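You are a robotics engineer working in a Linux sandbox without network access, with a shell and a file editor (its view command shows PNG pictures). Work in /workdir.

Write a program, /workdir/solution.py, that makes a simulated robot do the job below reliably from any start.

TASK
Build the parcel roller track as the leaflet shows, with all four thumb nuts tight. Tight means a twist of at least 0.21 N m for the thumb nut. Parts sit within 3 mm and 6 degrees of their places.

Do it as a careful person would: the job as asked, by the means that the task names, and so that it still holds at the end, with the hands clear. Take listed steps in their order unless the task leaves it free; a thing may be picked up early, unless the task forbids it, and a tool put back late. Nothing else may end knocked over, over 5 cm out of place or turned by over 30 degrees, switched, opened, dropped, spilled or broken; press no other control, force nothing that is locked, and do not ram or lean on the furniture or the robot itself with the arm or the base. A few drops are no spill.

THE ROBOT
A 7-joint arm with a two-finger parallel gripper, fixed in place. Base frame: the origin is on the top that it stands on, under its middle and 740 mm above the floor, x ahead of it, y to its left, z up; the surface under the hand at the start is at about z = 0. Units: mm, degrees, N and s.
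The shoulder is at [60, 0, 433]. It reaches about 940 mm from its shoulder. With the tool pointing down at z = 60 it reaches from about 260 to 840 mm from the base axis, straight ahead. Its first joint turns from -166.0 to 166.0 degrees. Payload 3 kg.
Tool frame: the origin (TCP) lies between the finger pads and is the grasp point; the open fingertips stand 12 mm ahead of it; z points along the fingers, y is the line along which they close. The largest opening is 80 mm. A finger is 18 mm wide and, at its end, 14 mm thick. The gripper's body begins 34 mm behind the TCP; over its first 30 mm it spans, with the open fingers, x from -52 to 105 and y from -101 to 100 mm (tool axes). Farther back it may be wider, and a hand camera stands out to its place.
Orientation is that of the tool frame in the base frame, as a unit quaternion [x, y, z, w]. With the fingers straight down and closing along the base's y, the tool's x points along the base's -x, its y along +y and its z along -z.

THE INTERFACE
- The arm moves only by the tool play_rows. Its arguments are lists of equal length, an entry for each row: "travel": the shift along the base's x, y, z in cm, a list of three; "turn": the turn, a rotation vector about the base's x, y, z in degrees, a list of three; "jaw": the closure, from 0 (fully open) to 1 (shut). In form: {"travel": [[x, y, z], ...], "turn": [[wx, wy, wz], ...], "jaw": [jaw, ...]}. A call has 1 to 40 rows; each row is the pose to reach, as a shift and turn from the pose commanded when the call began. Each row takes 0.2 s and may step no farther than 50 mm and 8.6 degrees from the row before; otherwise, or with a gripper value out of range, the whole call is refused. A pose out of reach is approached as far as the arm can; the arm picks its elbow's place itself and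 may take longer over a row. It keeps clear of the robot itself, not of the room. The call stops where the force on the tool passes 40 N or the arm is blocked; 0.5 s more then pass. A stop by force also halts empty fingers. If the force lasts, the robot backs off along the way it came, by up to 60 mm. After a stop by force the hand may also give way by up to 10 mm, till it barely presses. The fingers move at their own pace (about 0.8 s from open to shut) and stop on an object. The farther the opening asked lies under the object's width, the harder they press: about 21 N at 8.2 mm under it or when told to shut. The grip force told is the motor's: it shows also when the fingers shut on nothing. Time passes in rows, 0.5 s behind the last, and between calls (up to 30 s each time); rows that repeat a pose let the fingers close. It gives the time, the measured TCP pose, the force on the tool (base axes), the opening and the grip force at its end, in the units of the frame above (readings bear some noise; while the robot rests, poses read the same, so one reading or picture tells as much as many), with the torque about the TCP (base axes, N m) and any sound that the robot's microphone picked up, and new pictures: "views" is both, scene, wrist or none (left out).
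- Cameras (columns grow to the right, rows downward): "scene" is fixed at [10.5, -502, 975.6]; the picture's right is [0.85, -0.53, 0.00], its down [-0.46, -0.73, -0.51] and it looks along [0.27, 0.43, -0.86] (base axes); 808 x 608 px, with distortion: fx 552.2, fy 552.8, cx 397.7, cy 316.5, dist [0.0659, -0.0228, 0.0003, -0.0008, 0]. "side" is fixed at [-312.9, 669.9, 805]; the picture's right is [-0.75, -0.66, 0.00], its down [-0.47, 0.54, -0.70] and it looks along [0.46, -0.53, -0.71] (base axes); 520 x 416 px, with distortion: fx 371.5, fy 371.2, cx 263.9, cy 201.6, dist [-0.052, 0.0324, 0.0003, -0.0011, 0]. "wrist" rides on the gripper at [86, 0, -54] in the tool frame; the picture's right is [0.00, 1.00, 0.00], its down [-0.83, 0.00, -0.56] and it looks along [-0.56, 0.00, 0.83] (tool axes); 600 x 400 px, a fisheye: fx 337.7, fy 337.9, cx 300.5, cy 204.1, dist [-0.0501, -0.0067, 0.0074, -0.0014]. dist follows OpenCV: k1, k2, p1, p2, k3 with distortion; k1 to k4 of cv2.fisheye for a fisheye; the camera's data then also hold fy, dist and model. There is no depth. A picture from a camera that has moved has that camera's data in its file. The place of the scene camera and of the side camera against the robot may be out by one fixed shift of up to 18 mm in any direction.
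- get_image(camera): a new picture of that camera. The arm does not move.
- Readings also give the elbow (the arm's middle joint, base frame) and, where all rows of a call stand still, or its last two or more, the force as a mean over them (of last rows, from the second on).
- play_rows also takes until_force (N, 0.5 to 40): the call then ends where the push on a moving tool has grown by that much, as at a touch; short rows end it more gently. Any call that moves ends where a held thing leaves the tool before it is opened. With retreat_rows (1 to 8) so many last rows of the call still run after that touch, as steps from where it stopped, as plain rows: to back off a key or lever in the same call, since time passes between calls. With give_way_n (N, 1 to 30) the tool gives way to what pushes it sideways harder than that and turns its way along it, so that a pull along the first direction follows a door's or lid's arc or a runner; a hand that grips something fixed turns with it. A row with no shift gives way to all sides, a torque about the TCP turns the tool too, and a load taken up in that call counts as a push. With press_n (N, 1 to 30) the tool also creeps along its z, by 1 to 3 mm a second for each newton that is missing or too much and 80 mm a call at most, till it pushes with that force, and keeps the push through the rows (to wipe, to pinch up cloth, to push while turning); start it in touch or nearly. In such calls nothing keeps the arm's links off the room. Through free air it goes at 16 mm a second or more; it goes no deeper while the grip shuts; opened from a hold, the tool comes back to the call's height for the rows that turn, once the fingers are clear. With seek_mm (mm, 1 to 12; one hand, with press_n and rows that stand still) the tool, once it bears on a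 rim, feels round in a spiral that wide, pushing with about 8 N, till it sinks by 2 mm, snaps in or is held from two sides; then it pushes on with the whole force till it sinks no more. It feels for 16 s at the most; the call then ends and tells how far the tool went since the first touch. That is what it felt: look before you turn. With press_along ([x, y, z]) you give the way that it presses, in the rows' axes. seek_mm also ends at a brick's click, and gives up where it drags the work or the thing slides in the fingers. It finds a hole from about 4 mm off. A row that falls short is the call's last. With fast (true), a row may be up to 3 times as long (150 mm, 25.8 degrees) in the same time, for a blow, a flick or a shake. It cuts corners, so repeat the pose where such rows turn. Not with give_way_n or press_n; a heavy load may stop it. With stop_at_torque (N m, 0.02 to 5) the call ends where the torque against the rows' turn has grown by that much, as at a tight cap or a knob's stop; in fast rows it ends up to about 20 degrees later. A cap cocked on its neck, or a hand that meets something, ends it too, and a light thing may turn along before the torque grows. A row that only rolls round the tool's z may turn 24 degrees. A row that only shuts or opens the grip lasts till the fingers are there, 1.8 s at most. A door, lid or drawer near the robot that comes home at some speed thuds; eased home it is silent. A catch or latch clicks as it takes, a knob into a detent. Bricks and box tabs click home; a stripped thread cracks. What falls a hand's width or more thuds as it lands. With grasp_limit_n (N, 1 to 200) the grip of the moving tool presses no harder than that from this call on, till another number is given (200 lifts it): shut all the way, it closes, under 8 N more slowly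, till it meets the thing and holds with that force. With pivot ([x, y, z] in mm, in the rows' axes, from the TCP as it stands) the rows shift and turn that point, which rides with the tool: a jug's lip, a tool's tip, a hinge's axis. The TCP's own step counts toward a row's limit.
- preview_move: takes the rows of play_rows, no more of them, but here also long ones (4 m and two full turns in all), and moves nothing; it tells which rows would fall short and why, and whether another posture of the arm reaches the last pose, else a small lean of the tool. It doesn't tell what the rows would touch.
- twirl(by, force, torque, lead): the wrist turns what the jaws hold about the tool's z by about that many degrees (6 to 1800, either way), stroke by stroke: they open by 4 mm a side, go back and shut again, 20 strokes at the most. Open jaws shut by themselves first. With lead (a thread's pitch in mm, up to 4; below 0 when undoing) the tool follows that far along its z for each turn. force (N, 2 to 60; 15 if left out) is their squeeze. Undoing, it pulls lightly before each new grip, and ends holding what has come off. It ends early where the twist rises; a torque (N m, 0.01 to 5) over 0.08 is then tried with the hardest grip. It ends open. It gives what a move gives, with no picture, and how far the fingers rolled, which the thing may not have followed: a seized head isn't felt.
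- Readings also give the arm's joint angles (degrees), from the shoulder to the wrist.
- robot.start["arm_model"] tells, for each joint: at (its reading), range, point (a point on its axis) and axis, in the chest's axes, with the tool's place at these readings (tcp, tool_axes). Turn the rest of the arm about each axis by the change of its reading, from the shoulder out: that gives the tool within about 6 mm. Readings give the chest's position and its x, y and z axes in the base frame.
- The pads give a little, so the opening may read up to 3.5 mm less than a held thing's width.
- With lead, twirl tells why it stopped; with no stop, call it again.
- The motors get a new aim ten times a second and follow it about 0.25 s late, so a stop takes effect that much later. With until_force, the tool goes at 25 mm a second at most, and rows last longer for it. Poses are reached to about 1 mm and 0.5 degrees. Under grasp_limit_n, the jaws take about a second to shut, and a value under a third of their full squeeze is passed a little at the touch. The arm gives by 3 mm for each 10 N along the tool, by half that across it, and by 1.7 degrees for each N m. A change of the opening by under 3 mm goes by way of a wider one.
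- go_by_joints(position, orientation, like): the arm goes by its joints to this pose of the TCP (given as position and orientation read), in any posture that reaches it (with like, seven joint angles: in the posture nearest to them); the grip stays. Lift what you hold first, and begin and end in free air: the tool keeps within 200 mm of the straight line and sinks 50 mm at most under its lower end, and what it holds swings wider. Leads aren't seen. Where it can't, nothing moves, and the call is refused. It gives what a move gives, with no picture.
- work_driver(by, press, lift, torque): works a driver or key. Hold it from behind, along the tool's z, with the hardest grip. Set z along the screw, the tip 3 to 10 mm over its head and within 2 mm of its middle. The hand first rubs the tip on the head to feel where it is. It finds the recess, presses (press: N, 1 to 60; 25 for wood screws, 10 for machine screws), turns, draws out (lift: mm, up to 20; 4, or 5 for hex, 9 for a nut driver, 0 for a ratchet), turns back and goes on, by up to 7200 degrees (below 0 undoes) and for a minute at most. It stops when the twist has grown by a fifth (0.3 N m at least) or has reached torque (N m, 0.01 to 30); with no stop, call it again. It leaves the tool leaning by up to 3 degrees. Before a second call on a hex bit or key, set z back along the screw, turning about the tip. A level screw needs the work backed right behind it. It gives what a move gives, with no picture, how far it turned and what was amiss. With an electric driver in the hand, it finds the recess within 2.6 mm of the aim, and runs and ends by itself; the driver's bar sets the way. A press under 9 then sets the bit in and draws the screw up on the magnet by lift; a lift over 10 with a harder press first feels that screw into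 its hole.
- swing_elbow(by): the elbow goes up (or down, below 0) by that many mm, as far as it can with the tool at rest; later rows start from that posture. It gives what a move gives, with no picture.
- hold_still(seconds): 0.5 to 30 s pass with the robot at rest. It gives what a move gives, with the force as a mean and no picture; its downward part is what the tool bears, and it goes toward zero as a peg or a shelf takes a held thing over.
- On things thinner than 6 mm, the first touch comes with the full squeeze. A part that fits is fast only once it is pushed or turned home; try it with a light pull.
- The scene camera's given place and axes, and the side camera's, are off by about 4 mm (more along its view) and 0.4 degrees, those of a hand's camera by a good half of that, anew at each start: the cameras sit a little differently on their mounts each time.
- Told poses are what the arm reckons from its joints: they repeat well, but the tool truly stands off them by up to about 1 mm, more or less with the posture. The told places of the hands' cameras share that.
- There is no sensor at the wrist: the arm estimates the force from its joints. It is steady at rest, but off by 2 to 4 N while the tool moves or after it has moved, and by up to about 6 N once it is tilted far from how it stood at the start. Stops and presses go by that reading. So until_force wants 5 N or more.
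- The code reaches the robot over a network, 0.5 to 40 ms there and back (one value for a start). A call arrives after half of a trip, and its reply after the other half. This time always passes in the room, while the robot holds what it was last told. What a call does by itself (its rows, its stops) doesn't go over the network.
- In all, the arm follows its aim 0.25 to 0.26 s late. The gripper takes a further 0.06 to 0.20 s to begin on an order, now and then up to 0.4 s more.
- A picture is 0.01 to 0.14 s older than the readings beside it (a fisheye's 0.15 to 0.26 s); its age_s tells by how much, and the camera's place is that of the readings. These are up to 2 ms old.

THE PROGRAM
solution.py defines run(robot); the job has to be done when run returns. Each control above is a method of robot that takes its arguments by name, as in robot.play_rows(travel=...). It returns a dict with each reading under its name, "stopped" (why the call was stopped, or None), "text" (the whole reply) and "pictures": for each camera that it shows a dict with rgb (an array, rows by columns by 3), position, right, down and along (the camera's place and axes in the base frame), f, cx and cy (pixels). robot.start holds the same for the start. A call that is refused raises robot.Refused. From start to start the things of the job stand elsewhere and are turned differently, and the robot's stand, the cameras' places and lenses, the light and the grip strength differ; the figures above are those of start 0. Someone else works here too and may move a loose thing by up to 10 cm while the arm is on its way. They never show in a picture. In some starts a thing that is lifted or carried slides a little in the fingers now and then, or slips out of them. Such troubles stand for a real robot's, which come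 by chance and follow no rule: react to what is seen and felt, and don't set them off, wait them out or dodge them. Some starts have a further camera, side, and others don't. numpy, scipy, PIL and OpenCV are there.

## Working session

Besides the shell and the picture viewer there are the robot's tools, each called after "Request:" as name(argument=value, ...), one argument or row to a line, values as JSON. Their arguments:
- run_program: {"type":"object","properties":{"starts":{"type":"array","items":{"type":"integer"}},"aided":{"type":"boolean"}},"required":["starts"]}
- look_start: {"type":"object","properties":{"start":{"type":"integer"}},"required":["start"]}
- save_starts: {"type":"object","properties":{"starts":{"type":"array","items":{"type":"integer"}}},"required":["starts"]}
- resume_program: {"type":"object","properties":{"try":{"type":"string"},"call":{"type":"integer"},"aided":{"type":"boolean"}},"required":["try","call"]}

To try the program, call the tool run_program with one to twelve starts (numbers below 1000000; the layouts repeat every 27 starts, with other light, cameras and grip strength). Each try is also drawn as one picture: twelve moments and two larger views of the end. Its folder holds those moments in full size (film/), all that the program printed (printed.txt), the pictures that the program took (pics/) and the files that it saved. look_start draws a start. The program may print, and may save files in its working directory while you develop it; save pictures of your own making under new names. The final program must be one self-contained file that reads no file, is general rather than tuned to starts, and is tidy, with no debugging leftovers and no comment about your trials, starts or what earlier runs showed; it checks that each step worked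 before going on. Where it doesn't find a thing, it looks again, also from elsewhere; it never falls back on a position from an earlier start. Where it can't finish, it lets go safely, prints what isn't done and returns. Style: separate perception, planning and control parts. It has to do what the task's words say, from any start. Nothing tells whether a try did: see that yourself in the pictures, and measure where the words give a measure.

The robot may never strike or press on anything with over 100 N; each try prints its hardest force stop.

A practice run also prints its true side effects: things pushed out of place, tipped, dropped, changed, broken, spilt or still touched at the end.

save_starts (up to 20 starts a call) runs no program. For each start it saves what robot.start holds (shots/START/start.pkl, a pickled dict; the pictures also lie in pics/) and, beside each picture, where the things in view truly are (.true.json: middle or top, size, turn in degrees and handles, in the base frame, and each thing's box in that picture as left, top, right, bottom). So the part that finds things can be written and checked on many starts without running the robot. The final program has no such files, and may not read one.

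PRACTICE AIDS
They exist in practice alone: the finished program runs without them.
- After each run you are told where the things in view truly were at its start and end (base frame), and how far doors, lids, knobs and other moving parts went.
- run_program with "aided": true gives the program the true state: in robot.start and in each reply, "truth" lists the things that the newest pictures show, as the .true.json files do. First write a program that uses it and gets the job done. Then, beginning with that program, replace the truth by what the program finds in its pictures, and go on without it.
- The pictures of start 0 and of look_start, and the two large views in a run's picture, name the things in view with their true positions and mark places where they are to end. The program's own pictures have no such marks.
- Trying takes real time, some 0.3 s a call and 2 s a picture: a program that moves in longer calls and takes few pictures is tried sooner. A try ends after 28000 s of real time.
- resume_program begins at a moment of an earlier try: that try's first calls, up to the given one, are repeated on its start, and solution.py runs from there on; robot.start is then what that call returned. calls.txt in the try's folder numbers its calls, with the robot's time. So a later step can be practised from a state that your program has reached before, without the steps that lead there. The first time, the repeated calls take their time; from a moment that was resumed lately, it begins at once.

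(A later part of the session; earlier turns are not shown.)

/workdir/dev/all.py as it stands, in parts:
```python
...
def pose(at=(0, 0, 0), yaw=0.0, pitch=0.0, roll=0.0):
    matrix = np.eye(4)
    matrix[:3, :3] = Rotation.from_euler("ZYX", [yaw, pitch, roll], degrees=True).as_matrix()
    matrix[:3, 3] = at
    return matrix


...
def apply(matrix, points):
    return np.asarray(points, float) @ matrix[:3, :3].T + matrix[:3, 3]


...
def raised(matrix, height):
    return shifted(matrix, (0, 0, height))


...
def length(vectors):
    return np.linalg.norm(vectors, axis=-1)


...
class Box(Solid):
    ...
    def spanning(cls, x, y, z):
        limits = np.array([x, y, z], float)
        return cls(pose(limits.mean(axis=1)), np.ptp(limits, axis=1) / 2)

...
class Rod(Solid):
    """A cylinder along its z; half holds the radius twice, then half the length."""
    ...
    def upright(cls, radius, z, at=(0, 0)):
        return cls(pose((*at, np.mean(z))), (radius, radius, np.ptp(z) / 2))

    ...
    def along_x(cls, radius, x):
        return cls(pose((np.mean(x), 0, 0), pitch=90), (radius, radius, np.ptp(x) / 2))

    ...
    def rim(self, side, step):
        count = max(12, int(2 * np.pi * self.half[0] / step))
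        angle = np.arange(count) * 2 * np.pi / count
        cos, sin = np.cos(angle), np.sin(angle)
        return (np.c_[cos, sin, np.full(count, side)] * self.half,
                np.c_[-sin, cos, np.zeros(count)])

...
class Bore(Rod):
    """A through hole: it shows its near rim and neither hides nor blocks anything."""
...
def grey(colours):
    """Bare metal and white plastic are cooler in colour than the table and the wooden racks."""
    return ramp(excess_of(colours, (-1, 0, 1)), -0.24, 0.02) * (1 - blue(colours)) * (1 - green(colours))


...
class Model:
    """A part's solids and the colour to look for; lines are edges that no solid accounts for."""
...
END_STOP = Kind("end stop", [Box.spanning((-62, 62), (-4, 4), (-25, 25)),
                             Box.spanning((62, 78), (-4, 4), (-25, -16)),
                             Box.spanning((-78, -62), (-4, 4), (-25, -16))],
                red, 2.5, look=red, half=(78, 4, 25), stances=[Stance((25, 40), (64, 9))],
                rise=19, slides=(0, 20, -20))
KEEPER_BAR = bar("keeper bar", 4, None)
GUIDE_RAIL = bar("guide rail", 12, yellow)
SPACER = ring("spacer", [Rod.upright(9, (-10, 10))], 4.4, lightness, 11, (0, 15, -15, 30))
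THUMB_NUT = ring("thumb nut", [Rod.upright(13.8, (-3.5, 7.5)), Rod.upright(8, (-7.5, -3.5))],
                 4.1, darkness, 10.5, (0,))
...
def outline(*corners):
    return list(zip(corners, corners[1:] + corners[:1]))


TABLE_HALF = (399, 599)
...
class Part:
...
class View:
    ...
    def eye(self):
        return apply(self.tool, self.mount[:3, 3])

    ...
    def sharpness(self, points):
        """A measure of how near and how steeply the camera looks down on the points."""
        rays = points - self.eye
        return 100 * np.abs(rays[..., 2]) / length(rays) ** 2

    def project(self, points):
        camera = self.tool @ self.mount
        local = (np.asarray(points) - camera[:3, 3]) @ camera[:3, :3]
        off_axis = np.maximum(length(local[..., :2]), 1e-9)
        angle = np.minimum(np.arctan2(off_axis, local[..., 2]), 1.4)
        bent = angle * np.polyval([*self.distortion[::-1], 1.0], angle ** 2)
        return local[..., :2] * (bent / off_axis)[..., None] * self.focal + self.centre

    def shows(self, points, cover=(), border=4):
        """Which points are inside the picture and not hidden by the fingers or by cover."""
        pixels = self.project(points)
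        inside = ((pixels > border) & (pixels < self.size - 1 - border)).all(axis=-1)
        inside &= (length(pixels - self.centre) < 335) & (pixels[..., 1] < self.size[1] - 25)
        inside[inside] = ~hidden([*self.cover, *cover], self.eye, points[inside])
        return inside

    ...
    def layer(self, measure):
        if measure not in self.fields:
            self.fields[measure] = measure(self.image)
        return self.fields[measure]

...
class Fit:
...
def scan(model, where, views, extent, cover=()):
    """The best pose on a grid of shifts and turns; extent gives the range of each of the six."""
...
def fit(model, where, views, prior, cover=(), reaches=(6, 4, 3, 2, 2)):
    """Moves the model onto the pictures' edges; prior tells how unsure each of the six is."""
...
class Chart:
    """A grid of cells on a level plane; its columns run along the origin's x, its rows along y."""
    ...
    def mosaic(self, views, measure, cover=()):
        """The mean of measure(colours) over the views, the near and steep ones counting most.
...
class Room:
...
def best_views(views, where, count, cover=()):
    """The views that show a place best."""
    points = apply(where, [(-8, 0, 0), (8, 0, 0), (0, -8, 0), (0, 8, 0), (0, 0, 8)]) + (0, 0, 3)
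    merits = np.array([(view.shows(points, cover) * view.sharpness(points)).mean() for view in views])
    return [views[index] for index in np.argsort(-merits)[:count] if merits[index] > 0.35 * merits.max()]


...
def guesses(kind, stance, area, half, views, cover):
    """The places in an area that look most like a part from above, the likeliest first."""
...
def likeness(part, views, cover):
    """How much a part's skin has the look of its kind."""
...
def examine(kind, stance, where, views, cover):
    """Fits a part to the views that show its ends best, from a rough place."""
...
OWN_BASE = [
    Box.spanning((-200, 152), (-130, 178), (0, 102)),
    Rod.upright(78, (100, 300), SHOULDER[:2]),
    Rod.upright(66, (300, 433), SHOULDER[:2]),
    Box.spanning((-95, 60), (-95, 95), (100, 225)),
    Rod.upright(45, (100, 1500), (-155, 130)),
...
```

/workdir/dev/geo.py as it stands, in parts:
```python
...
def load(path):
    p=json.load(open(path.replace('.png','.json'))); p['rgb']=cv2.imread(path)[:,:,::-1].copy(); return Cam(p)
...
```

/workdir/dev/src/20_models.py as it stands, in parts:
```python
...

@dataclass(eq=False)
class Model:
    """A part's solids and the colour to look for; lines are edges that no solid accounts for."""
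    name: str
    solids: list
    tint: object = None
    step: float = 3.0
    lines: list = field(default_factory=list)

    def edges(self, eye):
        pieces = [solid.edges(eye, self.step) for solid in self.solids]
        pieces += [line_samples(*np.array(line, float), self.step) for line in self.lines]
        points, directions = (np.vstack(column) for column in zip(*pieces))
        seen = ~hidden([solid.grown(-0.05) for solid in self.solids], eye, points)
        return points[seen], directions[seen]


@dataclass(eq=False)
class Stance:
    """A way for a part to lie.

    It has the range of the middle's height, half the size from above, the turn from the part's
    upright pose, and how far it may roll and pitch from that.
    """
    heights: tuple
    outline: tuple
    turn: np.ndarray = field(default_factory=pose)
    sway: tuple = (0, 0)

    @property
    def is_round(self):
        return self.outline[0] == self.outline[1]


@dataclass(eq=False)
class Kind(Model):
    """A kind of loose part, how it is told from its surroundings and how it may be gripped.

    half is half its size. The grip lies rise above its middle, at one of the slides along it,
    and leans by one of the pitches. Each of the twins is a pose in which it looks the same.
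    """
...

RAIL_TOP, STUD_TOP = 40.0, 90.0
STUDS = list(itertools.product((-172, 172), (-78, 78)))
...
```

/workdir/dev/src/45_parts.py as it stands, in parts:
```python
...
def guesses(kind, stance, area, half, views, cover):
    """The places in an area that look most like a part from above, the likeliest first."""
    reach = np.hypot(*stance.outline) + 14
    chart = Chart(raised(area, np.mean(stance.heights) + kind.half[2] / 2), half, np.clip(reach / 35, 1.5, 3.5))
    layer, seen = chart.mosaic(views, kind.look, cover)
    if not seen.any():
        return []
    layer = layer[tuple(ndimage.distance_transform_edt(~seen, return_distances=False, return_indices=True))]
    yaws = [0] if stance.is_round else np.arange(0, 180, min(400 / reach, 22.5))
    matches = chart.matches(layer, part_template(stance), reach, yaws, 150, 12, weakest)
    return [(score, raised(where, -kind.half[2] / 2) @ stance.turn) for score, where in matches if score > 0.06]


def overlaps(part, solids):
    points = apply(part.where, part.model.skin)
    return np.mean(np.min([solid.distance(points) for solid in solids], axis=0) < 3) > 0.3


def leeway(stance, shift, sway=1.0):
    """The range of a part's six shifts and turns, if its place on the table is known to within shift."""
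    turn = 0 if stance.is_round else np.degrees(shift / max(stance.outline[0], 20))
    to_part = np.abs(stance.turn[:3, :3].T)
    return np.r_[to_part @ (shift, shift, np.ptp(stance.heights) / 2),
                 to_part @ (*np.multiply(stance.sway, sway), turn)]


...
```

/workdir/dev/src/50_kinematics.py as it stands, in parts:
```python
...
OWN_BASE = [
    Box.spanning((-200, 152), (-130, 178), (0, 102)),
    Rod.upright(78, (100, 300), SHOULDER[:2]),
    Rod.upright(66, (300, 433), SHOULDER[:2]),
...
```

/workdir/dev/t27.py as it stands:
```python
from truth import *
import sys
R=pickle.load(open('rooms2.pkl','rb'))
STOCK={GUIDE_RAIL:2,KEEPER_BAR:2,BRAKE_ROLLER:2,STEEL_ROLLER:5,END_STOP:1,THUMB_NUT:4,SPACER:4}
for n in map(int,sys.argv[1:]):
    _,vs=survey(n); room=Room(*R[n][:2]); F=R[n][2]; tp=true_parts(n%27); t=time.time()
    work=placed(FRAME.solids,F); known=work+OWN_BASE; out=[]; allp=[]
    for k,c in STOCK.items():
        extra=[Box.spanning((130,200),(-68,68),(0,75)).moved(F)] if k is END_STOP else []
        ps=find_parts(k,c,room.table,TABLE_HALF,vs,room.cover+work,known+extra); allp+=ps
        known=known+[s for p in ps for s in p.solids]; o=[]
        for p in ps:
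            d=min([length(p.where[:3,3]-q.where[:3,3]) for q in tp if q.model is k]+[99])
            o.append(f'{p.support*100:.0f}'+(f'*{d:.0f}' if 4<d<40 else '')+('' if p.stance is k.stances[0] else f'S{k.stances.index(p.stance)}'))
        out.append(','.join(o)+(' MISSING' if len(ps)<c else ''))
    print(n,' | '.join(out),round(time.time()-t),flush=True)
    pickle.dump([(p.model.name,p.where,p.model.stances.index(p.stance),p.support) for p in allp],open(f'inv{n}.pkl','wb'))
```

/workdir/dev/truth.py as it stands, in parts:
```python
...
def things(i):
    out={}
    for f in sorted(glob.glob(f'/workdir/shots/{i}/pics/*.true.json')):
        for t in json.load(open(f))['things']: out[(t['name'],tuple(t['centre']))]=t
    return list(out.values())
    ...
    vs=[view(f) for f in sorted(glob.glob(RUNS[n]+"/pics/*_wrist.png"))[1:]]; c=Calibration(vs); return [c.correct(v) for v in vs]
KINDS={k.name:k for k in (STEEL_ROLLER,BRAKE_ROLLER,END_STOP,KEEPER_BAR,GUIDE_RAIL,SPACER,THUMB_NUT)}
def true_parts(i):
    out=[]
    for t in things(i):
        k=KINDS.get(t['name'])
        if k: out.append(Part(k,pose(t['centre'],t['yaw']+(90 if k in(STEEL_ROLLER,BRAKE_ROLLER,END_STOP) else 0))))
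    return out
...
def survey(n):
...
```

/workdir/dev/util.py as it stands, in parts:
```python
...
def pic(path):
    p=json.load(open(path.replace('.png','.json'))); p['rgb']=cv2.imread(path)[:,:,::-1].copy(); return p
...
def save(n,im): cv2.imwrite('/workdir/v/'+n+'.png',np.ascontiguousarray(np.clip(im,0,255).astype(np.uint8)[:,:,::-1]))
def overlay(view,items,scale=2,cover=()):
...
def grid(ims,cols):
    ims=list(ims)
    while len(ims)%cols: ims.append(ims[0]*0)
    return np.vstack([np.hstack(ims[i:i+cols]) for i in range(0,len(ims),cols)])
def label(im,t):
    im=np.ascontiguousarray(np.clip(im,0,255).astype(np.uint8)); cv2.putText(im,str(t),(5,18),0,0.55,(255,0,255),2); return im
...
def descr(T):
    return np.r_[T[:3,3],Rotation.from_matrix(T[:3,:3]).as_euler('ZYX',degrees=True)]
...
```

```bash
cd /workdir/dev; cat > t28.py <<'E'
from truth import *
import sys
R=pickle.load(open('rooms2.pkl','rb')); ims=[]
def show(n,k,si,at,sc=3,size=(380,300),nv=2):
    _,vs=survey(n); room=Room(*R[n][:2]); F=R[n][2]; st=k.stances[si]
    g=guesses(k,st,room.table,TABLE_HALF,vs,room.cover)
    i=min(range(len(g)),key=lambda i:length(g[i][1][:2,3]-at)); w=g[i][1]
    p=examine(k,st,w,vs,room.cover); print(n,k.name,'rank',i,round(g[i][0],2),descr(w),descr(p.where),round(p.support,2),round(likeness(p,vs,room.cover),2))
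    for end in ((-172,172) if k.is_bar else (0,)):
        W=p.where@pose((end,0,0))
        for v in best_views(vs,W,nv,room.cover):
            u=v.project(W[:3,3]); im=overlay(v,[(k,p.where)],sc); ims.append(label(cv2.getRectSubPix(im,size,tuple(map(float,sc*u))),n))
show(77,SPACER,1,(216,-221),6,nv=3)
show(80,GUIDE_RAIL,1,(411,-347),5)
show(60,KEEPER_BAR,0,[p for p in true_parts(6) if p.model is KEEPER_BAR][0].where[:2,3],5)
show(68,END_STOP,0,[p for p in true_parts(14) if p.model is END_STOP][0].where[:2,3],2)
for nm,w,si,s in pickle.load(open('inv78.pkl','rb')):
    if nm=='thumb nut' and s<.5: show(78,THUMB_NUT,0,w[:2,3],6,nv=3)
print([(w[:3,3].round()) for nm,w,si,s in pickle.load(open('inv71.pkl','rb')) if nm=='thumb nut'])
_,vs=survey(71); ch=Chart(pose((100,-150,15)),(95,75),.5); ims.append(ch.mosaic(vs,lambda c:c)[0][:300,:380])
save('a',grid(ims,5))
E
python3 t28.py
```

```text
77 spacer rank 35 1.05 [ 210.34 -220.11   13.     -0.22   90.      0.  ] [ 211.99 -219.3    18.83   -0.52   75.05    6.78] 0.0 -0.3
80 guide rail rank 0 0.65 [ 409.74 -349.23   19.     -0.08    0.     90.  ] [ 417.58 -350.35   -6.95    0.17    3.2    93.52] 0.34 0.78
60 keeper bar rank 2 0.66 [370.63 -89.28  12.    -0.18   0.     0.  ] [366.88 -95.17  27.65   0.4    0.92   0.3 ] 0.58 0.91
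68 end stop rank 0 0.71 [328.47 736.13  32.5  178.07   0.     0.  ] [ 335.16  740.62   29.93 -179.57   -0.     -0.  ] 0.32 0.98
78 thumb nut rank 1 1.69 [ 422.58 -151.45   12.5    -0.07    0.      0.  ] [ 422.   -153.09    8.39   -0.07   -0.      0.  ] 0.43 1.3
[array([ 134., -332.,   10.]), array([ 338., -321.,    7.]), array([ 594., -250.,    6.])]/workdir/dev/t28.py:13: UserWarning: Gimbal lock detected. Setting third angle to zero since it is not possible to uniquely determine all angles.
  show(77,SPACER,1,(216,-221),6,nv=3)
```

View /workdir/v/a.png

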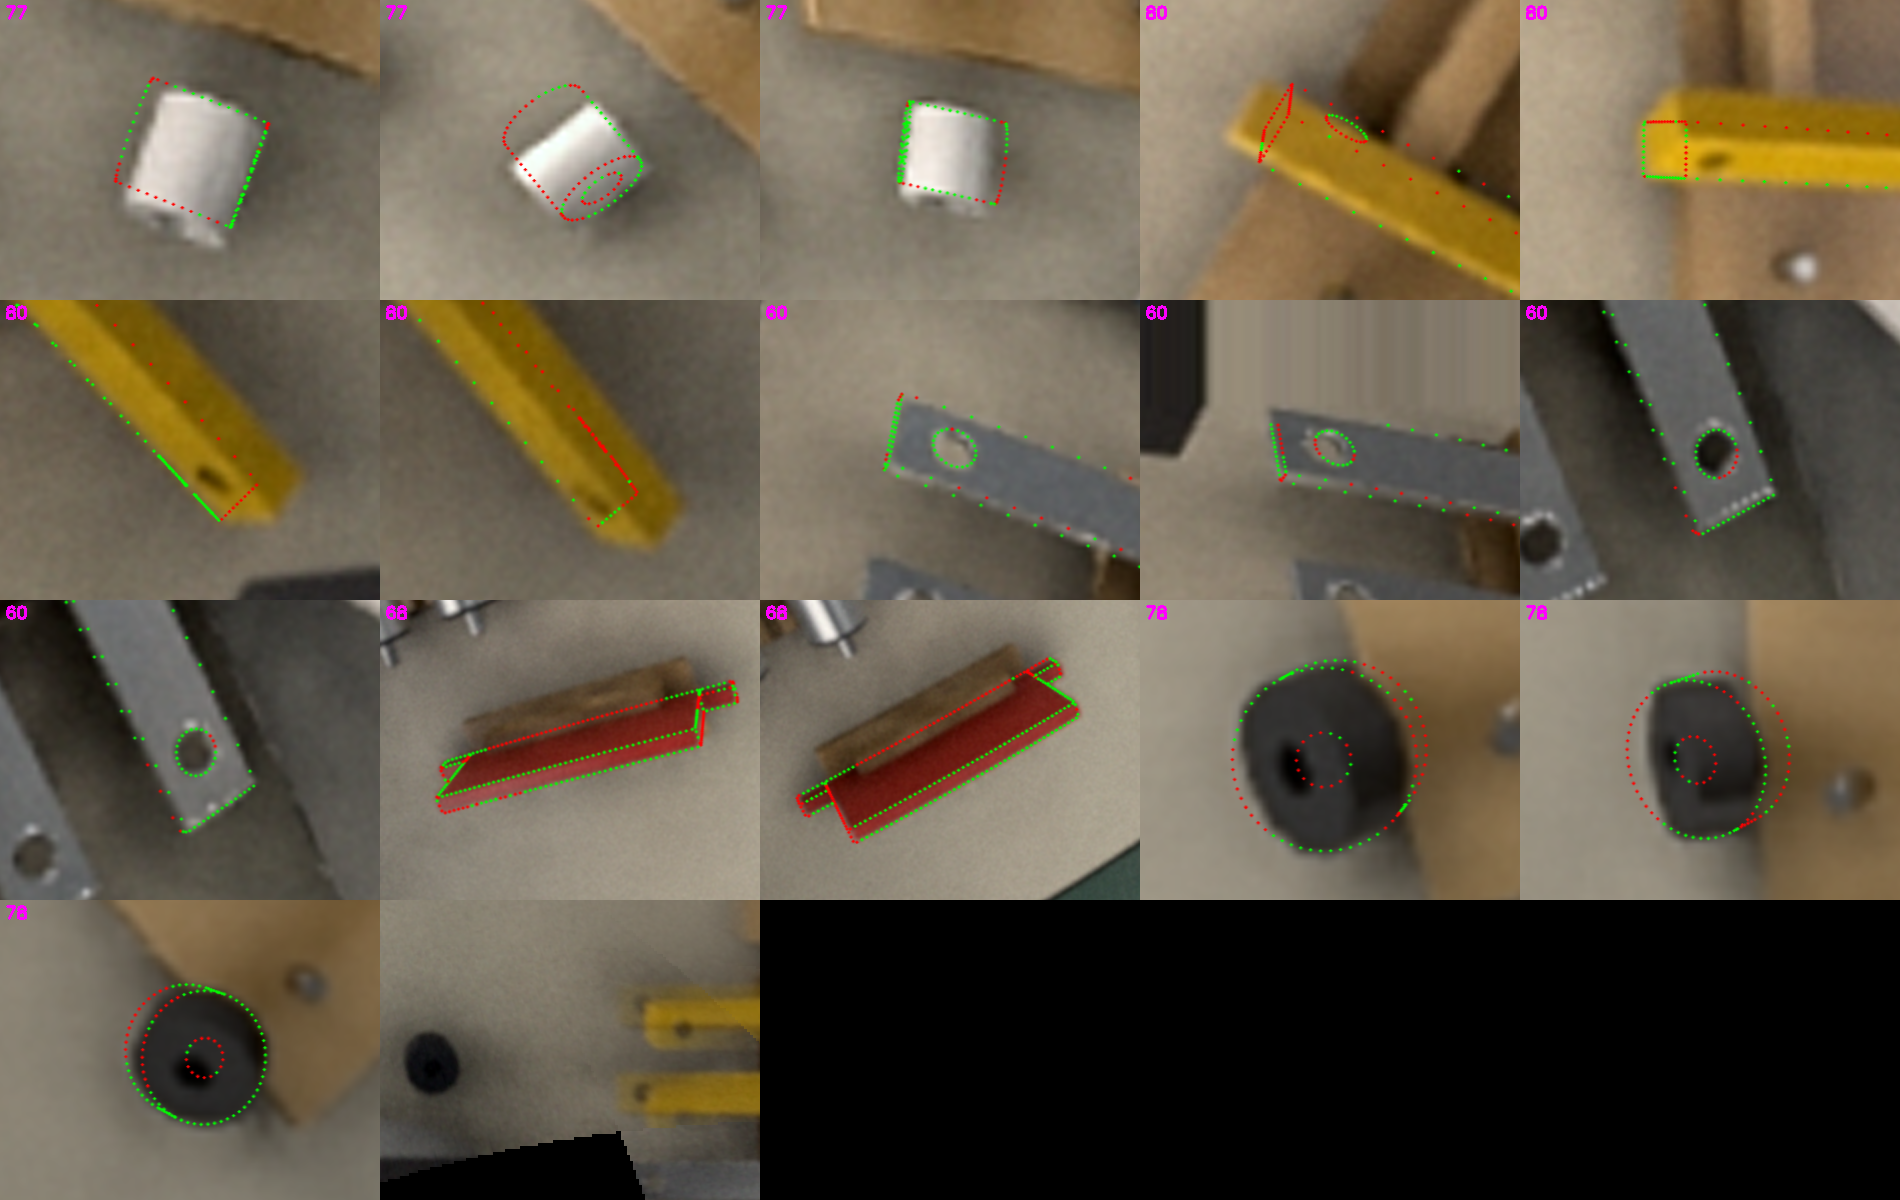

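```bash
cd /workdir/dev; cat > t29.py <<'E'
from truth import *
a=pic('/workdir/shots/17/pics/000_scene.png')['rgb']
_,vs=survey(71); W=pose((31,-145,8))
bv=sorted(vs,key=lambda v:-(v.shows(W[None,:3,3])*v.sharpness(W[:3,3]))[0])[:2]
ims=[cv2.resize(a,(900,677))[:600]]+[overlay(v,[(Model('b',OWN_BASE[:1],None,3),np.eye(4))],1.5) for v in bv]
print([v.eye for v in bv])
save('a',grid(ims,2))
E
python3 t29.py
```

```text
[array([ -15.81, -284.73,  327.89]), array([ 59.29, 310.83, 400.62])]
```

View /workdir/v/a.png

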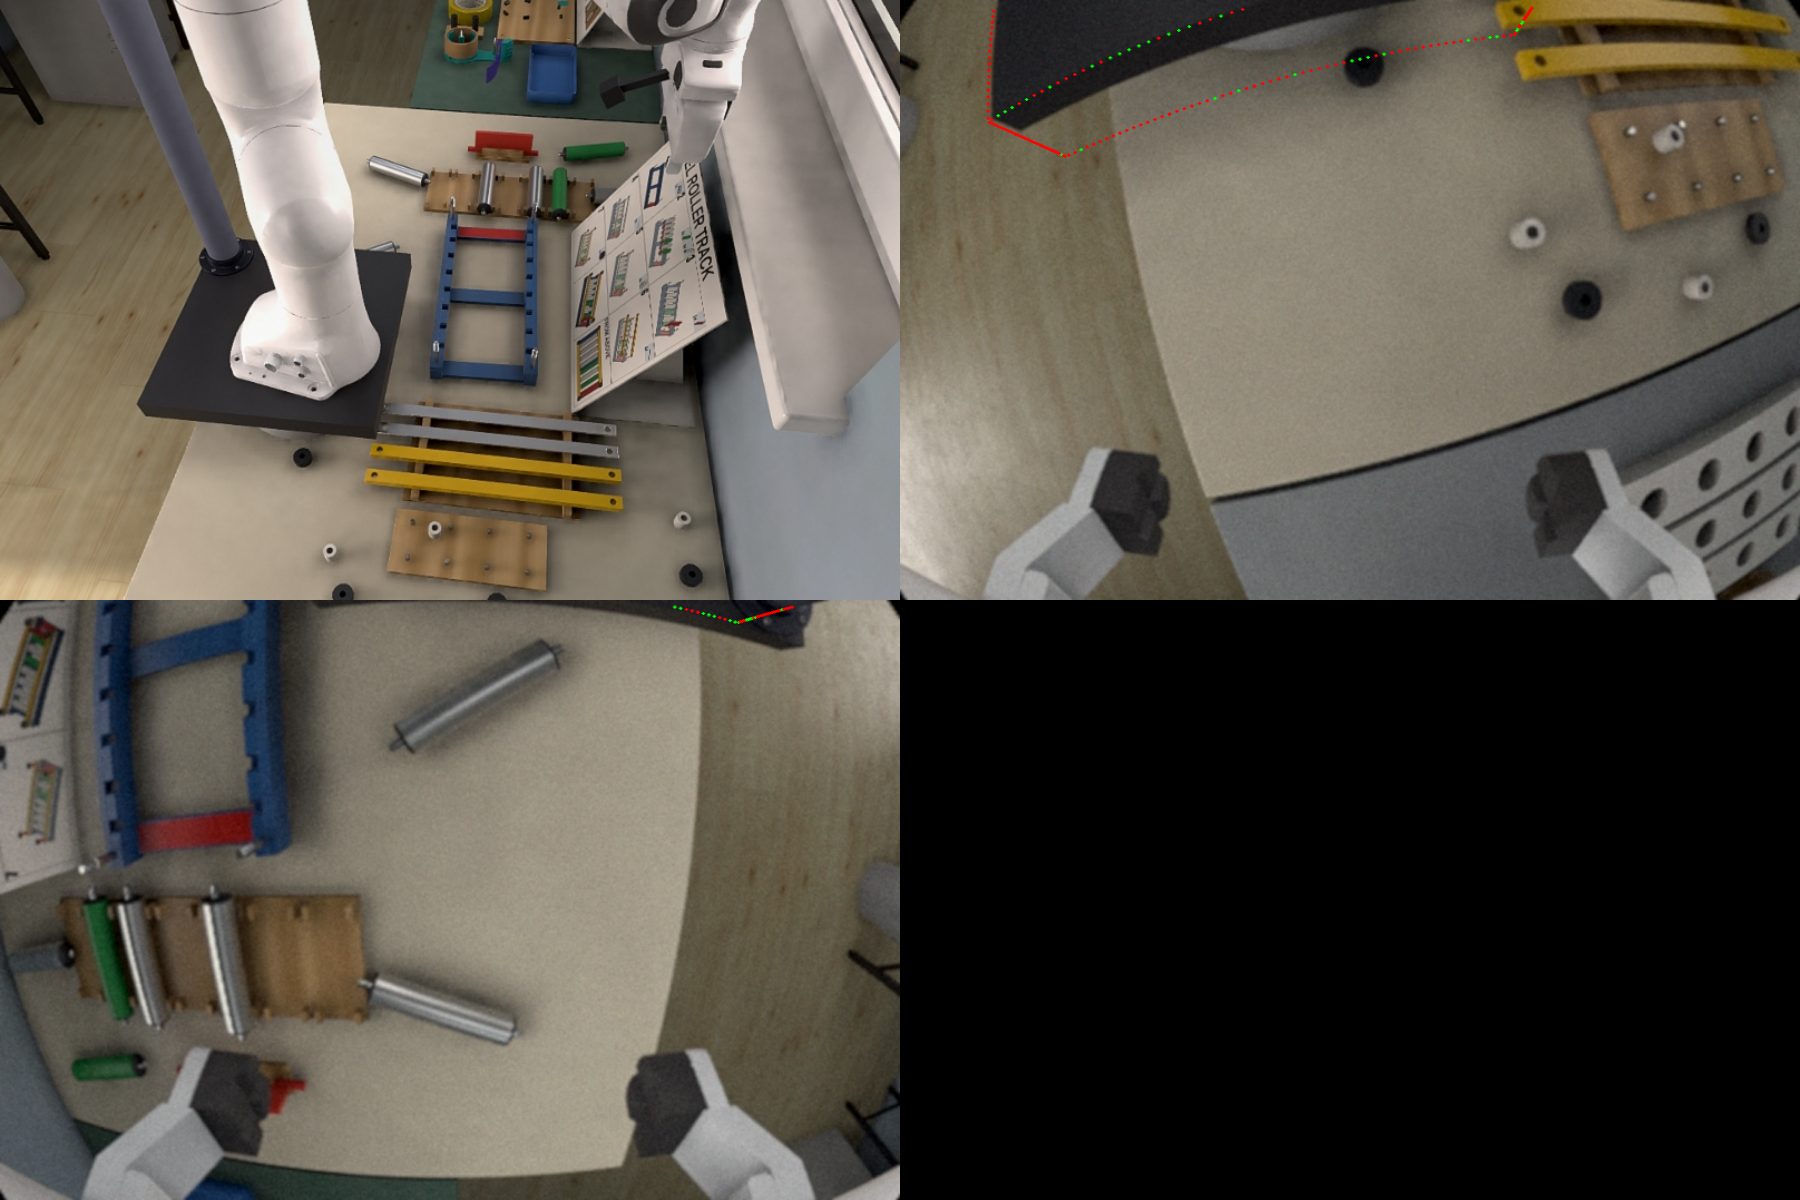

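```bash
cd /workdir/dev
python3 - <<'E'
s=open('src/20_models.py').read()
old=s[s.index('@dataclass(eq=False)\nclass Kind'):s.index('RAIL_TOP, STUD_TOP')]
new='''@dataclass(eq=False)
class Kind(Model):
    """A kind of loose part, how it is told from its surroundings and how it may be gripped.

    half is half its size, and sure is the edge support that leaves no doubt of a find. The grip
    lies rise above its middle, at one of the slides along it, and leans by one of the pitches.
    Each of the twins is a pose in which it looks the same.
    """
    look: object = None
    sure: float = 0.0
    half: tuple = ()
    stances: tuple = ()
    rise: float = 0.0
    slides: tuple = (0,)
    pitches: tuple = (0, 12, -12, 24, -24, 36)
    twins: tuple = (pose(), pose(yaw=180))

    @property
    def width(self):
        return 2 * self.half[1]

    @property
    def is_ring(self):
        return self.half[0] == self.half[1]

    @property
    def is_bar(self):
        return self.half[0] > 100

    @property
    def is_roller(self):
        return self.half[1] == self.half[2]

    @property
    def skin(self):
        """Points at which the part shows its own colour from any side."""
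        if self.is_ring:
            return Rod.upright(0.75 * self.half[0], (0, self.half[2])).rim(1, 9)[0]
        return np.outer(np.linspace(-0.75, 0.75, 12), (self.half[0], 0, 0))

    @property
    def ends(self):
        return np.outer((-1, 1), (0 if self.is_ring else self.half[0] - 13, 0, 0))


def roller(name, tint):
    solids = [Rod.along_x(15, (-63, 63)), Rod.along_x(14.6, (-64.5, 64.5)),
              Rod.along_x(3.8, (66, 77.6)), Rod.along_x(3.8, (-77.6, -66))]
    stances = [Stance(heights, (64, 15), sway=(0, pitch))
               for heights, pitch in (((15, 27), 4), ((22, 42), 16), ((42, 68), 16))]
    return Kind(name, solids, tint, 2.0, look=tint or grey, sure=0.37, half=(78, 15, 15),
                stances=stances, rise=4, slides=(0, 20, -20, 40, -40),
                twins=[pose(yaw=yaw, roll=roll) for yaw in (0, 180) for roll in range(-45, 46, 9)])


def bar(name, thickness, tint):
    z = (-thickness / 2, thickness / 2)
    solids = [Box.spanning((-185, 185), (-9.5, 9.5), z), Bore.upright(4.7, z, (172, 0)),
              Bore.upright(4.7, z, (-172, 0))]
    stances = [Stance((z[1], z[1] + 20), (185, 9.5), sway=(2, 2)),
               Stance((9, 27), (185, 8), pose(roll=90), (35, 2)),
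               Stance((22, 62), (185, 9.5), sway=(8, 8))]
    return Kind(name, solids, tint, 1.2, look=tint or grey, sure=0.47, half=(185, 9.5, z[1]),
                stances=stances, rise=4, slides=(0, 22, -22, 45, -45, 65, -65), pitches=(0, 12, -12))


def ring(name, solids, bore, **traits):
    """A part that goes over a stud; the first of its solids is the widest and the uppermost."""
    radius, top = solids[0].half[0], solids[0].frame[2, 3] + solids[0].half[2]
    stances = [Stance((top, top + 9), (radius, radius)),
               Stance((top, top + 9), (radius, radius), sway=(30, 30)),
               Stance((radius - 1, radius + 9), (top, radius), pose(pitch=90), (0, 8)),
               Stance((20, 62), (radius, radius), sway=(20, 20)),
               Stance((20, 62), (top, radius), pose(pitch=90), (0, 8))]
    return Kind(name, solids + [Bore.upright(bore, (-top, top))], None, 1.5,
                half=(radius, radius, top), stances=stances,
                twins=[pose(yaw=yaw) for yaw in range(0, 360, 20)], **traits)


STEEL_ROLLER = roller("steel roller", None)
BRAKE_ROLLER = roller("brake roller", green)
END_STOP = Kind("end stop", [Box.spanning((-62, 62), (-4, 4), (-25, 25)),
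                             Box.spanning((62, 78), (-4, 4), (-25, -16)),
                             Box.spanning((-78, -62), (-4, 4), (-25, -16))],
                red, 2.5, look=red, sure=0.3, half=(78, 4, 25), stances=[Stance((25, 38), (64, 9))],
                rise=19, slides=(0, 20, -20))
KEEPER_BAR = bar("keeper bar", 4, None)
GUIDE_RAIL = bar("guide rail", 12, yellow)
SPACER = ring("spacer", [Rod.upright(9, (-10, 10))], 4.4,
              look=lightness, sure=0.43, rise=11, pitches=(0, 15, -15, 30))
THUMB_NUT = ring("thumb nut", [Rod.upright(13.8, (-3.5, 7.5)), Rod.upright(8, (-7.5, -3.5))], 4.1,
                 look=darkness, sure=0.52, rise=10.5, pitches=(0,))
KINDS = [GUIDE_RAIL, KEEPER_BAR, BRAKE_ROLLER, STEEL_ROLLER, END_STOP, THUMB_NUT, SPACER]

'''
s=s.replace(old,new)
open('src/20_models.py','w').write(s)
s=open('src/50_kinematics.py').read()
s=s.replace("    Box.spanning((-200, 152), (-130, 178), (0, 102)),\n","    Box.spanning((-200, 152), (-130, 178), (66, 102)),\n    Rod.upright(105, (0, 66)),\n")
open('src/50_kinematics.py','w').write(s)
s=open('src/45_parts.py').read()
old=s[s.index('def leeway'):]
new='''def leeway(stance, shift, rise, sway):
    """The range of a part's six shifts and turns, if its outline is known to within shift."""
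    turn = 0 if stance.is_round else np.degrees(shift / max(np.ptp(stance.outline), 4))
    to_part = np.abs(stance.turn[:3, :3].T)
    return np.r_[to_part @ (shift, shift, rise), to_part @ (*np.multiply(stance.sway, sway), turn)]


def likeness(part, views, cover):
    """How much a part's skin has the look of its kind."""
    points, shares = apply(part.where, part.model.skin), [0.0]
    for view in views:
        columns, rows = np.int32(view.project(points[view.shows(points, cover)]) + 0.5).T
        shares.extend(view.layer(part.model.look)[rows, columns])
    return float(np.mean(shares))


def examine(part, views, cover, rise):
    """The part as the views show it, near a rough pose whose height may be off by rise."""
    kind, stance = part.model, part.stance
    wider = (45, 0, 0, 0, 0, 0) if kind.is_bar else leeway(stance, 14, rise / 2, 0)
    best = Fit(part.where, 0.0, None)
    for extent in (leeway(stance, 7, rise, max(stance.sway) > 8), wider, leeway(stance, 2.5, rise / 2, 0.7)):
        found = fit(kind, scan(kind, best.where, views, extent, cover), views,
                    np.minimum(leeway(stance, 5, rise / 2, 1), 5), cover)
        if found.support > best.support and found.where[2, 3] > stance.heights[0] - 4:
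            best = found
    part = Part(kind, best.where, stance)
    part.support = best.support * (likeness(part, views, cover) > 0.3)
    return part


def views_of(part, views, cover):
    """The views that show a part's ends best."""
    chosen = [view for end in part.model.ends for view in best_views(
        views, part.where @ pose(end), 3 if part.model.is_ring else 2, cover)]
    return [view for view in views if view in chosen]


def distinct(parts):
    """The parts, best first, without those that lie where a better one does."""
    kept = []
    for part in sorted(parts, key=lambda part: -part.support):
        if not any(overlaps(part, other.solids) for other in kept):
            kept.append(part)
    return kept


def find_parts(kind, count, area, half, views, cover, known):
    """Up to count parts of a kind in an area of the table, other than the known solids."""
    found, sure = [], []
    for stance in kind.stances:
        tries = count - len(sure) + 5
        for where in guesses(kind, stance, area, half, views, cover):
            part = Part(kind, where, stance)
            if overlaps(part, known + [solid for other in sure for solid in other.solids]):
                continue
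            part = examine(part, views_of(part, views, cover), cover, np.ptp(stance.heights) / 2)
            if part.support > 0.8 * kind.sure and not overlaps(part, known):
                found = distinct(found + [part])
            sure, tries = [part for part in found if part.support > kind.sure], tries - 1
            if len(sure) == count:
                return sure
            if tries == 0:
                break
    return found[:count]
'''
s=s.replace(old,new).replace("    return [(score, raised(where, -kind.half[2] / 2) @ stance.turn) for score, where in matches if score > 0.06]","    return [raised(where, -kind.half[2] / 2) @ stance.turn for score, where in matches if score > 0.12]")
open('src/45_parts.py','w').write(s)
s=open('truth.py').read()
s=s.replace("KINDS={k.name","NAMED={k.name").replace("KINDS.get","NAMED.get")
open('truth.py','w').write(s)
E
(python3 t27.py $(seq 54 67) > o1 & python3 t27.py $(seq 68 80) > o2; wait); cat o1 o2
```

```text
54 59,57 | 65,64 | 42,42 | 48,47,46,45,39*5 | 39 | 70,68,66,66 | 62,53,50,38S4 29
55 69,66 | 65,64 | 43,42 | 57,55,54,51,48*6 | 51 | 74,72,70,68 | 68S3,62,52S1,39S3 27
56 53,53 | 54,50 | 50*6,46 | 48,48,47,45,44 | 45*5 | 65,61,61,58 | 63,50,40S2 MISSING 28
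57 58,57 | 61,58 | 56,49 | 56,54,53,52,51 | 40 | 73,72,71,70 | 66,59,59,55 16
58 61,57 | 68,65 | 49,40 | 52,51,51,45,42 | 49 | 68,67,67,66 | 64,55,55,51 16
59 65,59 | 76,74 | 53,52 | 57,57,55,53,51 | 42 | 75,73,72,67 | 62,60,54,54 16
60 62,56*6 | 60*9,58*9 | 51*4,42 | 56,54,51,51,48 | 48 | 71,70,70,69 | 59,59,58,44S2 23
61 61,53 | 63,59 | 45,44 | 56,54,53,48,32*27S2 | 48 | 71,70,66,66 | 65,60,55,54 26
62 64,56 | 64,63 | 43,43 | 58,56,56,51,46 | 42 | 71,69,66,61 | 60,57,56,53 18
63 62,60 | 63,59 | 51,46 | 50,50,48,48,46 | 45 | 70,69,68,66 | 59,56,56,54 17
64 62,58 | 59,57 | 50,43 | 55,51,50,48,47 | 44 | 68,64,64,62 | 63,61,59,54 17
65 55,52 | 62,59 | 46,46 | 49,46,45,43,39*9 | 36 | 63,62,61,57 | 60,59,52S1,48 20
66 65,64 | 65,64 | 53,52 | 56,51,50,47,44 | 47 | 72,71,69,69 | 61,54,53S1,53S2 22
67 71,64 | 70,68 | 58,53 | 62,62,60,60,53 | 47 | 75,75,72,71 | 61,61,60,56 16
68 64,56 | 66,58*9 | 45,43 | 43,43,42,40*5,38 | 38 | 61,60,56,56 | 58S3,54,45S4,43 28
69 69,62 | 66,65 | 49*7,44 | 56,55,54,52,52 | 51 | 72,71,69,67 | 62,59S1,58,46S1 19
70 62,59 | 68,65 | 51,46 | 55,55,54,54,53 | 43 | 68,68,64,64 | 60,55,54,53 15
71 55,49 | 64,60 | 43,42 | 45,45,44,43*4,43 | 37 | 63,62,60,58 | 54,51,48,46 16
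72 70,59 | 68,68 | 54,48 | 57,55,55,55,53 | 49 | 73,71,69,69 | 66,58,53,53 16
73 55,50 | 60,58 | 46,44 | 48,45,44,44,39*8 | 37 | 62,60,60,60 | 51,49,40S2,35S4 29
74 64,56 | 58,55 | 49,47*6 | 57,56,55,52,48 | 44*6 | 66,65,64,64 | 56,54,52,52 16
75 60,59 | 64,63 | 53,50 | 57,57,53,51,47 | 45 | 73,73,59,58 | 64,59,58,55S1 20
76 52,50 | 62,55 | 44,41 | 47,46,46,45*5,39 | 39 | 59,58,57,55 | 53S1,51*4,48,47 20
77 67,57 | 77,73 | 51,44 | 64,61,60,53,45*8 | 47 | 70,68,68,63 | 67*4,62S1,60,58S1 19
78 71,63 | 65,64 | 47,43 | 55,54,54,51,50 | 43 | 68,67,67,60S1 | 68,65,60,60 19
79 66,52 | 61,60 | 44,41 | 54,52,52,50,47 | 46 | 68,67,66,64 | 67,64,63,54 16
80 54S1,53 | 60,58 | 49,44 | 48,48,48,47,40 | 38 | 68,67,66,59 | 53,52,35S1 MISSING 34
```

```bash
cd /workdir/dev; sed -i 's/return Rod.upright(0.75 \* self.half\[0\], (0, self.half\[2\])).rim(1, 9)\[0\]/return Rod(pose(), np.multiply(self.half, (0.75, 0.75, 1))).rim(1, 9)[0]/' src/20_models.py; cat > t28.py <<'E'
from truth import *
import sys
R=pickle.load(open('rooms2.pkl','rb')); ims=[]
def show(n,k,si,at,sc=3,size=(380,300),nv=2):
    _,vs=survey(n); room=Room(*R[n][:2]); F=R[n][2]; st=k.stances[si]
    g=guesses(k,st,room.table,TABLE_HALF,vs,room.cover)
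    i=min(range(len(g)),key=lambda i:length(g[i][:2,3]-at)); w=g[i]; p=Part(k,w,st); bv=views_of(p,vs,room.cover)
    p=examine(p,bv,room.cover,np.ptp(st.heights)/2); print(n,k.name,'rank',i,descr(w),descr(p.where),round(p.support,2),round(likeness(p,bv,room.cover),2))
    for end in ((-172,172) if k.is_bar else (0,)):
        W=p.where@pose((end,0,0))
        for v in best_views(vs,W,nv,room.cover):
            u=v.project(W[:3,3]); im=overlay(v,[(k,p.where)],sc); ims.append(label(cv2.getRectSubPix(im,size,tuple(map(float,sc*u))),n))
if __name__=='__main__':
    for t in things(7):
        if t['name']=='steel roller': print(t['centre'],t['yaw'],t['tilt'],t['foot_top_z'])
    at=[p for p in true_parts(7) if p.model is STEEL_ROLLER and abs(p.where[0,0])>.9][0].where[:2,3]
    for si in (0,1): show(61,STEEL_ROLLER,si,at,2)
    show(77,SPACER,1,(216,-221),6,nv=3); show(77,SPACER,2,(216,-221),6,nv=3)
    show(80,GUIDE_RAIL,1,(411,-347),5)
    save('a',grid(ims,5))
E
python3 t28.py 2>&1 | grep -v -i gimbal;  (python3 t27.py 54 55 56 60 66 > o1 & python3 t27.py 68 69 73 77 80 > o2; wait); cat o1 o2
```

```text
  show(77,SPACER,1,(216,-221),6,nv=3); show(77,SPACER,2,(216,-221),6,nv=3)
[227.0, 458.0, 23.0] 98.0 0 [8.0, 38.0]
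[85.0, 321.0, 15.0] -13.0 0 [0.0, 30.0]
[289.0, 664.0, 15.0] -120.0 0 [0.0, 30.0]
[578.0, 586.0, 15.0] 117.0 0 [0.0, 30.0]
[410.0, 450.0, 23.0] 0.0 0 [8.0, 38.0]
61 steel roller rank 2 [229.74 455.37  21.     5.04   0.     0.  ] [226.15 457.37  23.33   7.69   0.41  -0.  ] 0.53 0.94
61 steel roller rank 1 [225.18 455.37  32.     5.04   0.     0.  ] [228.8  444.54  48.89   6.98 -17.61   0.13] 0.0 0.16
77 spacer rank 4 [ 213.34 -220.13   14.5    -0.22    0.      0.  ] [ 214.29 -218.63   11.6    -0.98  -14.3     0.39] 0.4 0.77
77 spacer rank 37 [ 210.34 -220.11   13.     -0.22   90.      0.  ] [ 211.52 -220.06   20.89   -2.8    72.1     3.58] 0.0 -0.37
80 guide rail rank 0 [ 409.74 -349.23   18.     -0.08    0.     90.  ] [ 410.89 -348.12   14.89    0.03    0.4    66.63] 0.54 0.97
54 59,57 | 65,64 | 42,42 | 48,47,46,45,39*5 | 39 | 70,68,66,66 | 62,53,50,46 17
55 69,66 | 65,64 | 43,42 | 57,55,54,51,48*6 | 51 | 74,72,70,68 | 68,62,59,57 17
56 53,53 | 54,50 | 50*6,46 | 48,48,47,45,44 | 45*5 | 65,61,61,58 | 63,50,49,46 18
60 62,56*6 | 60*9,58*9 | 51*4,42 | 56,54,51,51,48 | 48 | 71,70,70,69 | 59,59,58,56 18
66 65,64 | 65,64 | 53,52 | 56,51,50,47,44 | 47 | 72,71,69,69 | 61,57,54,50 17
68 64,56 | 66,58*9 | 45,43 | 43,43,42,40*5,38 | 38 | 61,60,56,56 | 58S3,54,46S1,43 29
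69 69,62 | 66,65 | 49*7,44 | 56,55,54,52,52 | 51 | 72,71,69,67 | 62,58,58,58 18
73 55,50 | 60,58 | 46,44 | 48,45,44,44,39*8 | 37 | 62,60,60,60 | 51,49,45,43 18
77 67,57 | 77,73 | 51,44 | 64,61,60,53,45*8 | 47 | 70,68,68,63 | 67*4,60S1,58S1,55S2 22
80 54S1,53 | 60,58 | 49,44 | 48,48,48,47,40 | 38 | 68,67,66,59 | 53,52,52,52 20
```

View /workdir/v/a.png

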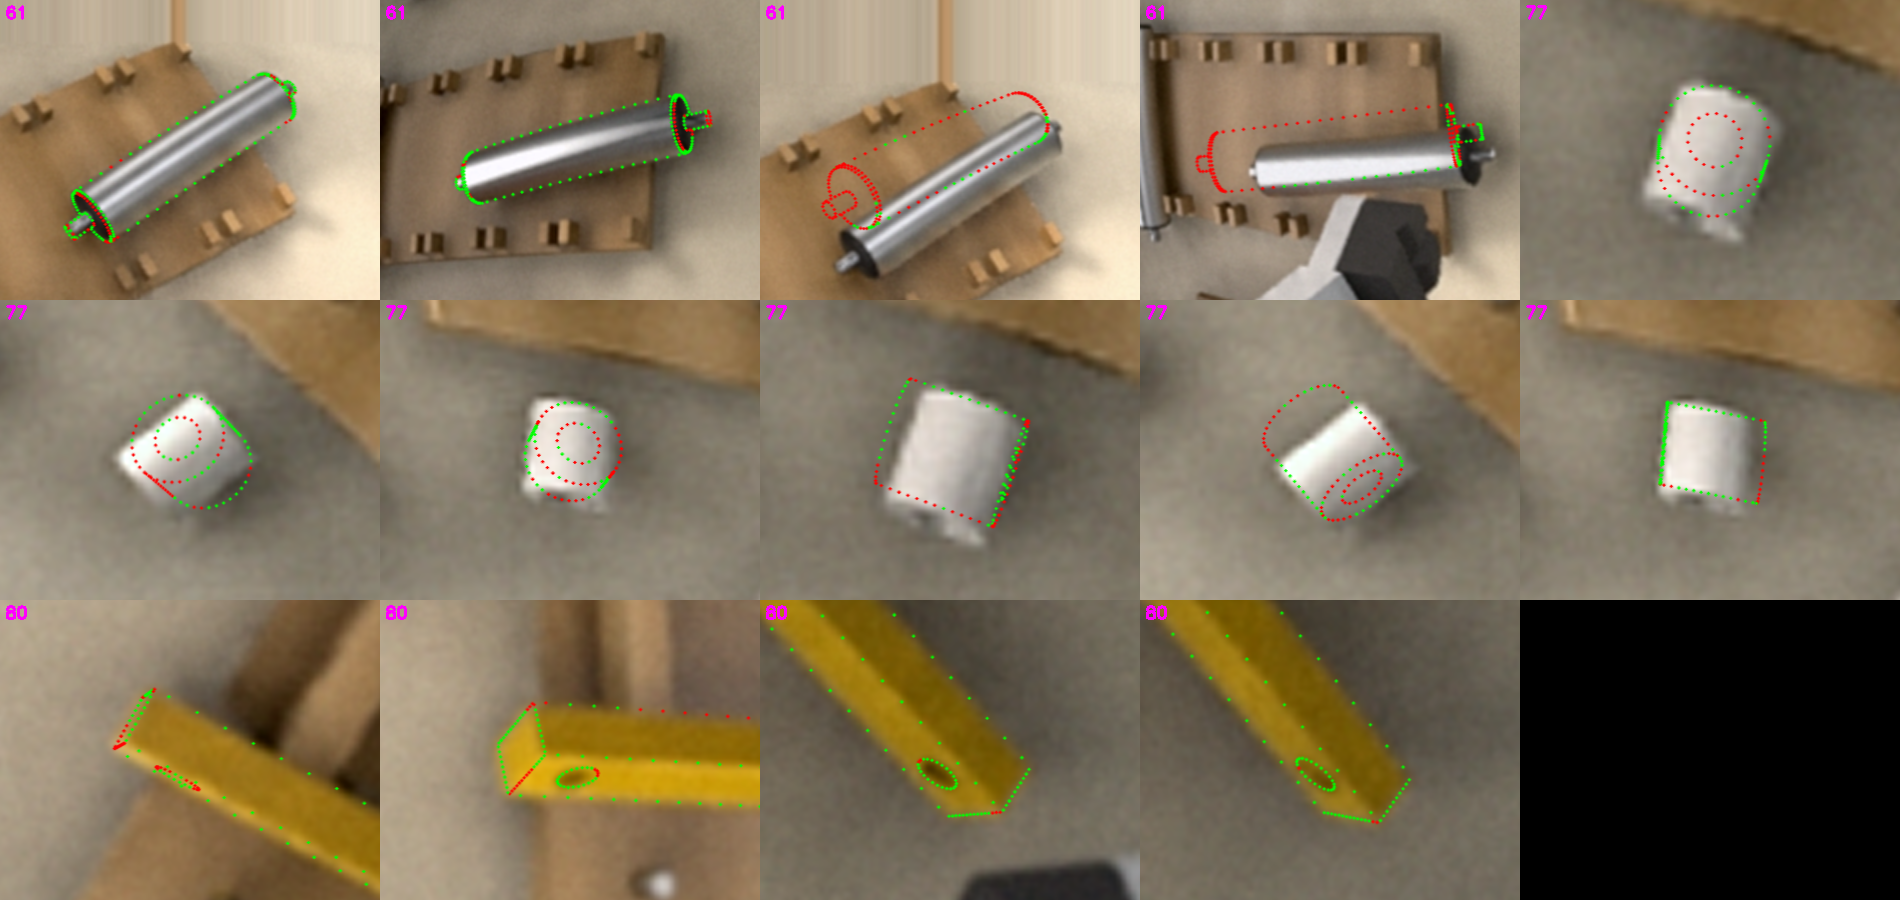

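```bash
cd /workdir/dev; python3 - <<'E'
s=open('src/45_parts.py').read()
s=s.replace("    return [raised(where, -kind.half[2] / 2) @ stance.turn for score, where in matches if score > 0.12]","""    turns = (0, 90) if kind.is_ring and not stance.is_round else (0,)
    return [raised(where, -kind.half[2] / 2) @ pose(yaw=turn) @ stance.turn
            for score, where in matches if score > 0.12 for turn in turns]""")
s=s.replace("np.degrees(shift / max(np.ptp(stance.outline), 4))","np.degrees(shift / max(stance.outline[0] - 12, 18))")
open('src/45_parts.py','w').write(s)
E
cat > t30.py <<'E'
from t28 import *
for si in (0,1): show(61,STEEL_ROLLER,si,(578,586),2,nv=3)
_,vs=survey(61); ch=Chart(pose((578,586,28)),(95,75),.5); m=ch.mosaic(vs,lambda c:c)[0][:300,:380]; ims.append(m); ims.append(np.dstack([grey(m)*255]*3))
save('a',grid(ims,4))
E
python3 t30.py
```

```text
61 steel roller rank 3 [587.34 592.23  21.    25.11   0.     0.  ] [598.33 597.37  21.45  21.12   0.97   0.06] 0.29 0.83
61 steel roller rank 3 [578.23 592.22  32.    30.13   0.     0.  ] [591.74 581.05  45.69  26.89  16.84  -1.62] 0.0 0.23
```

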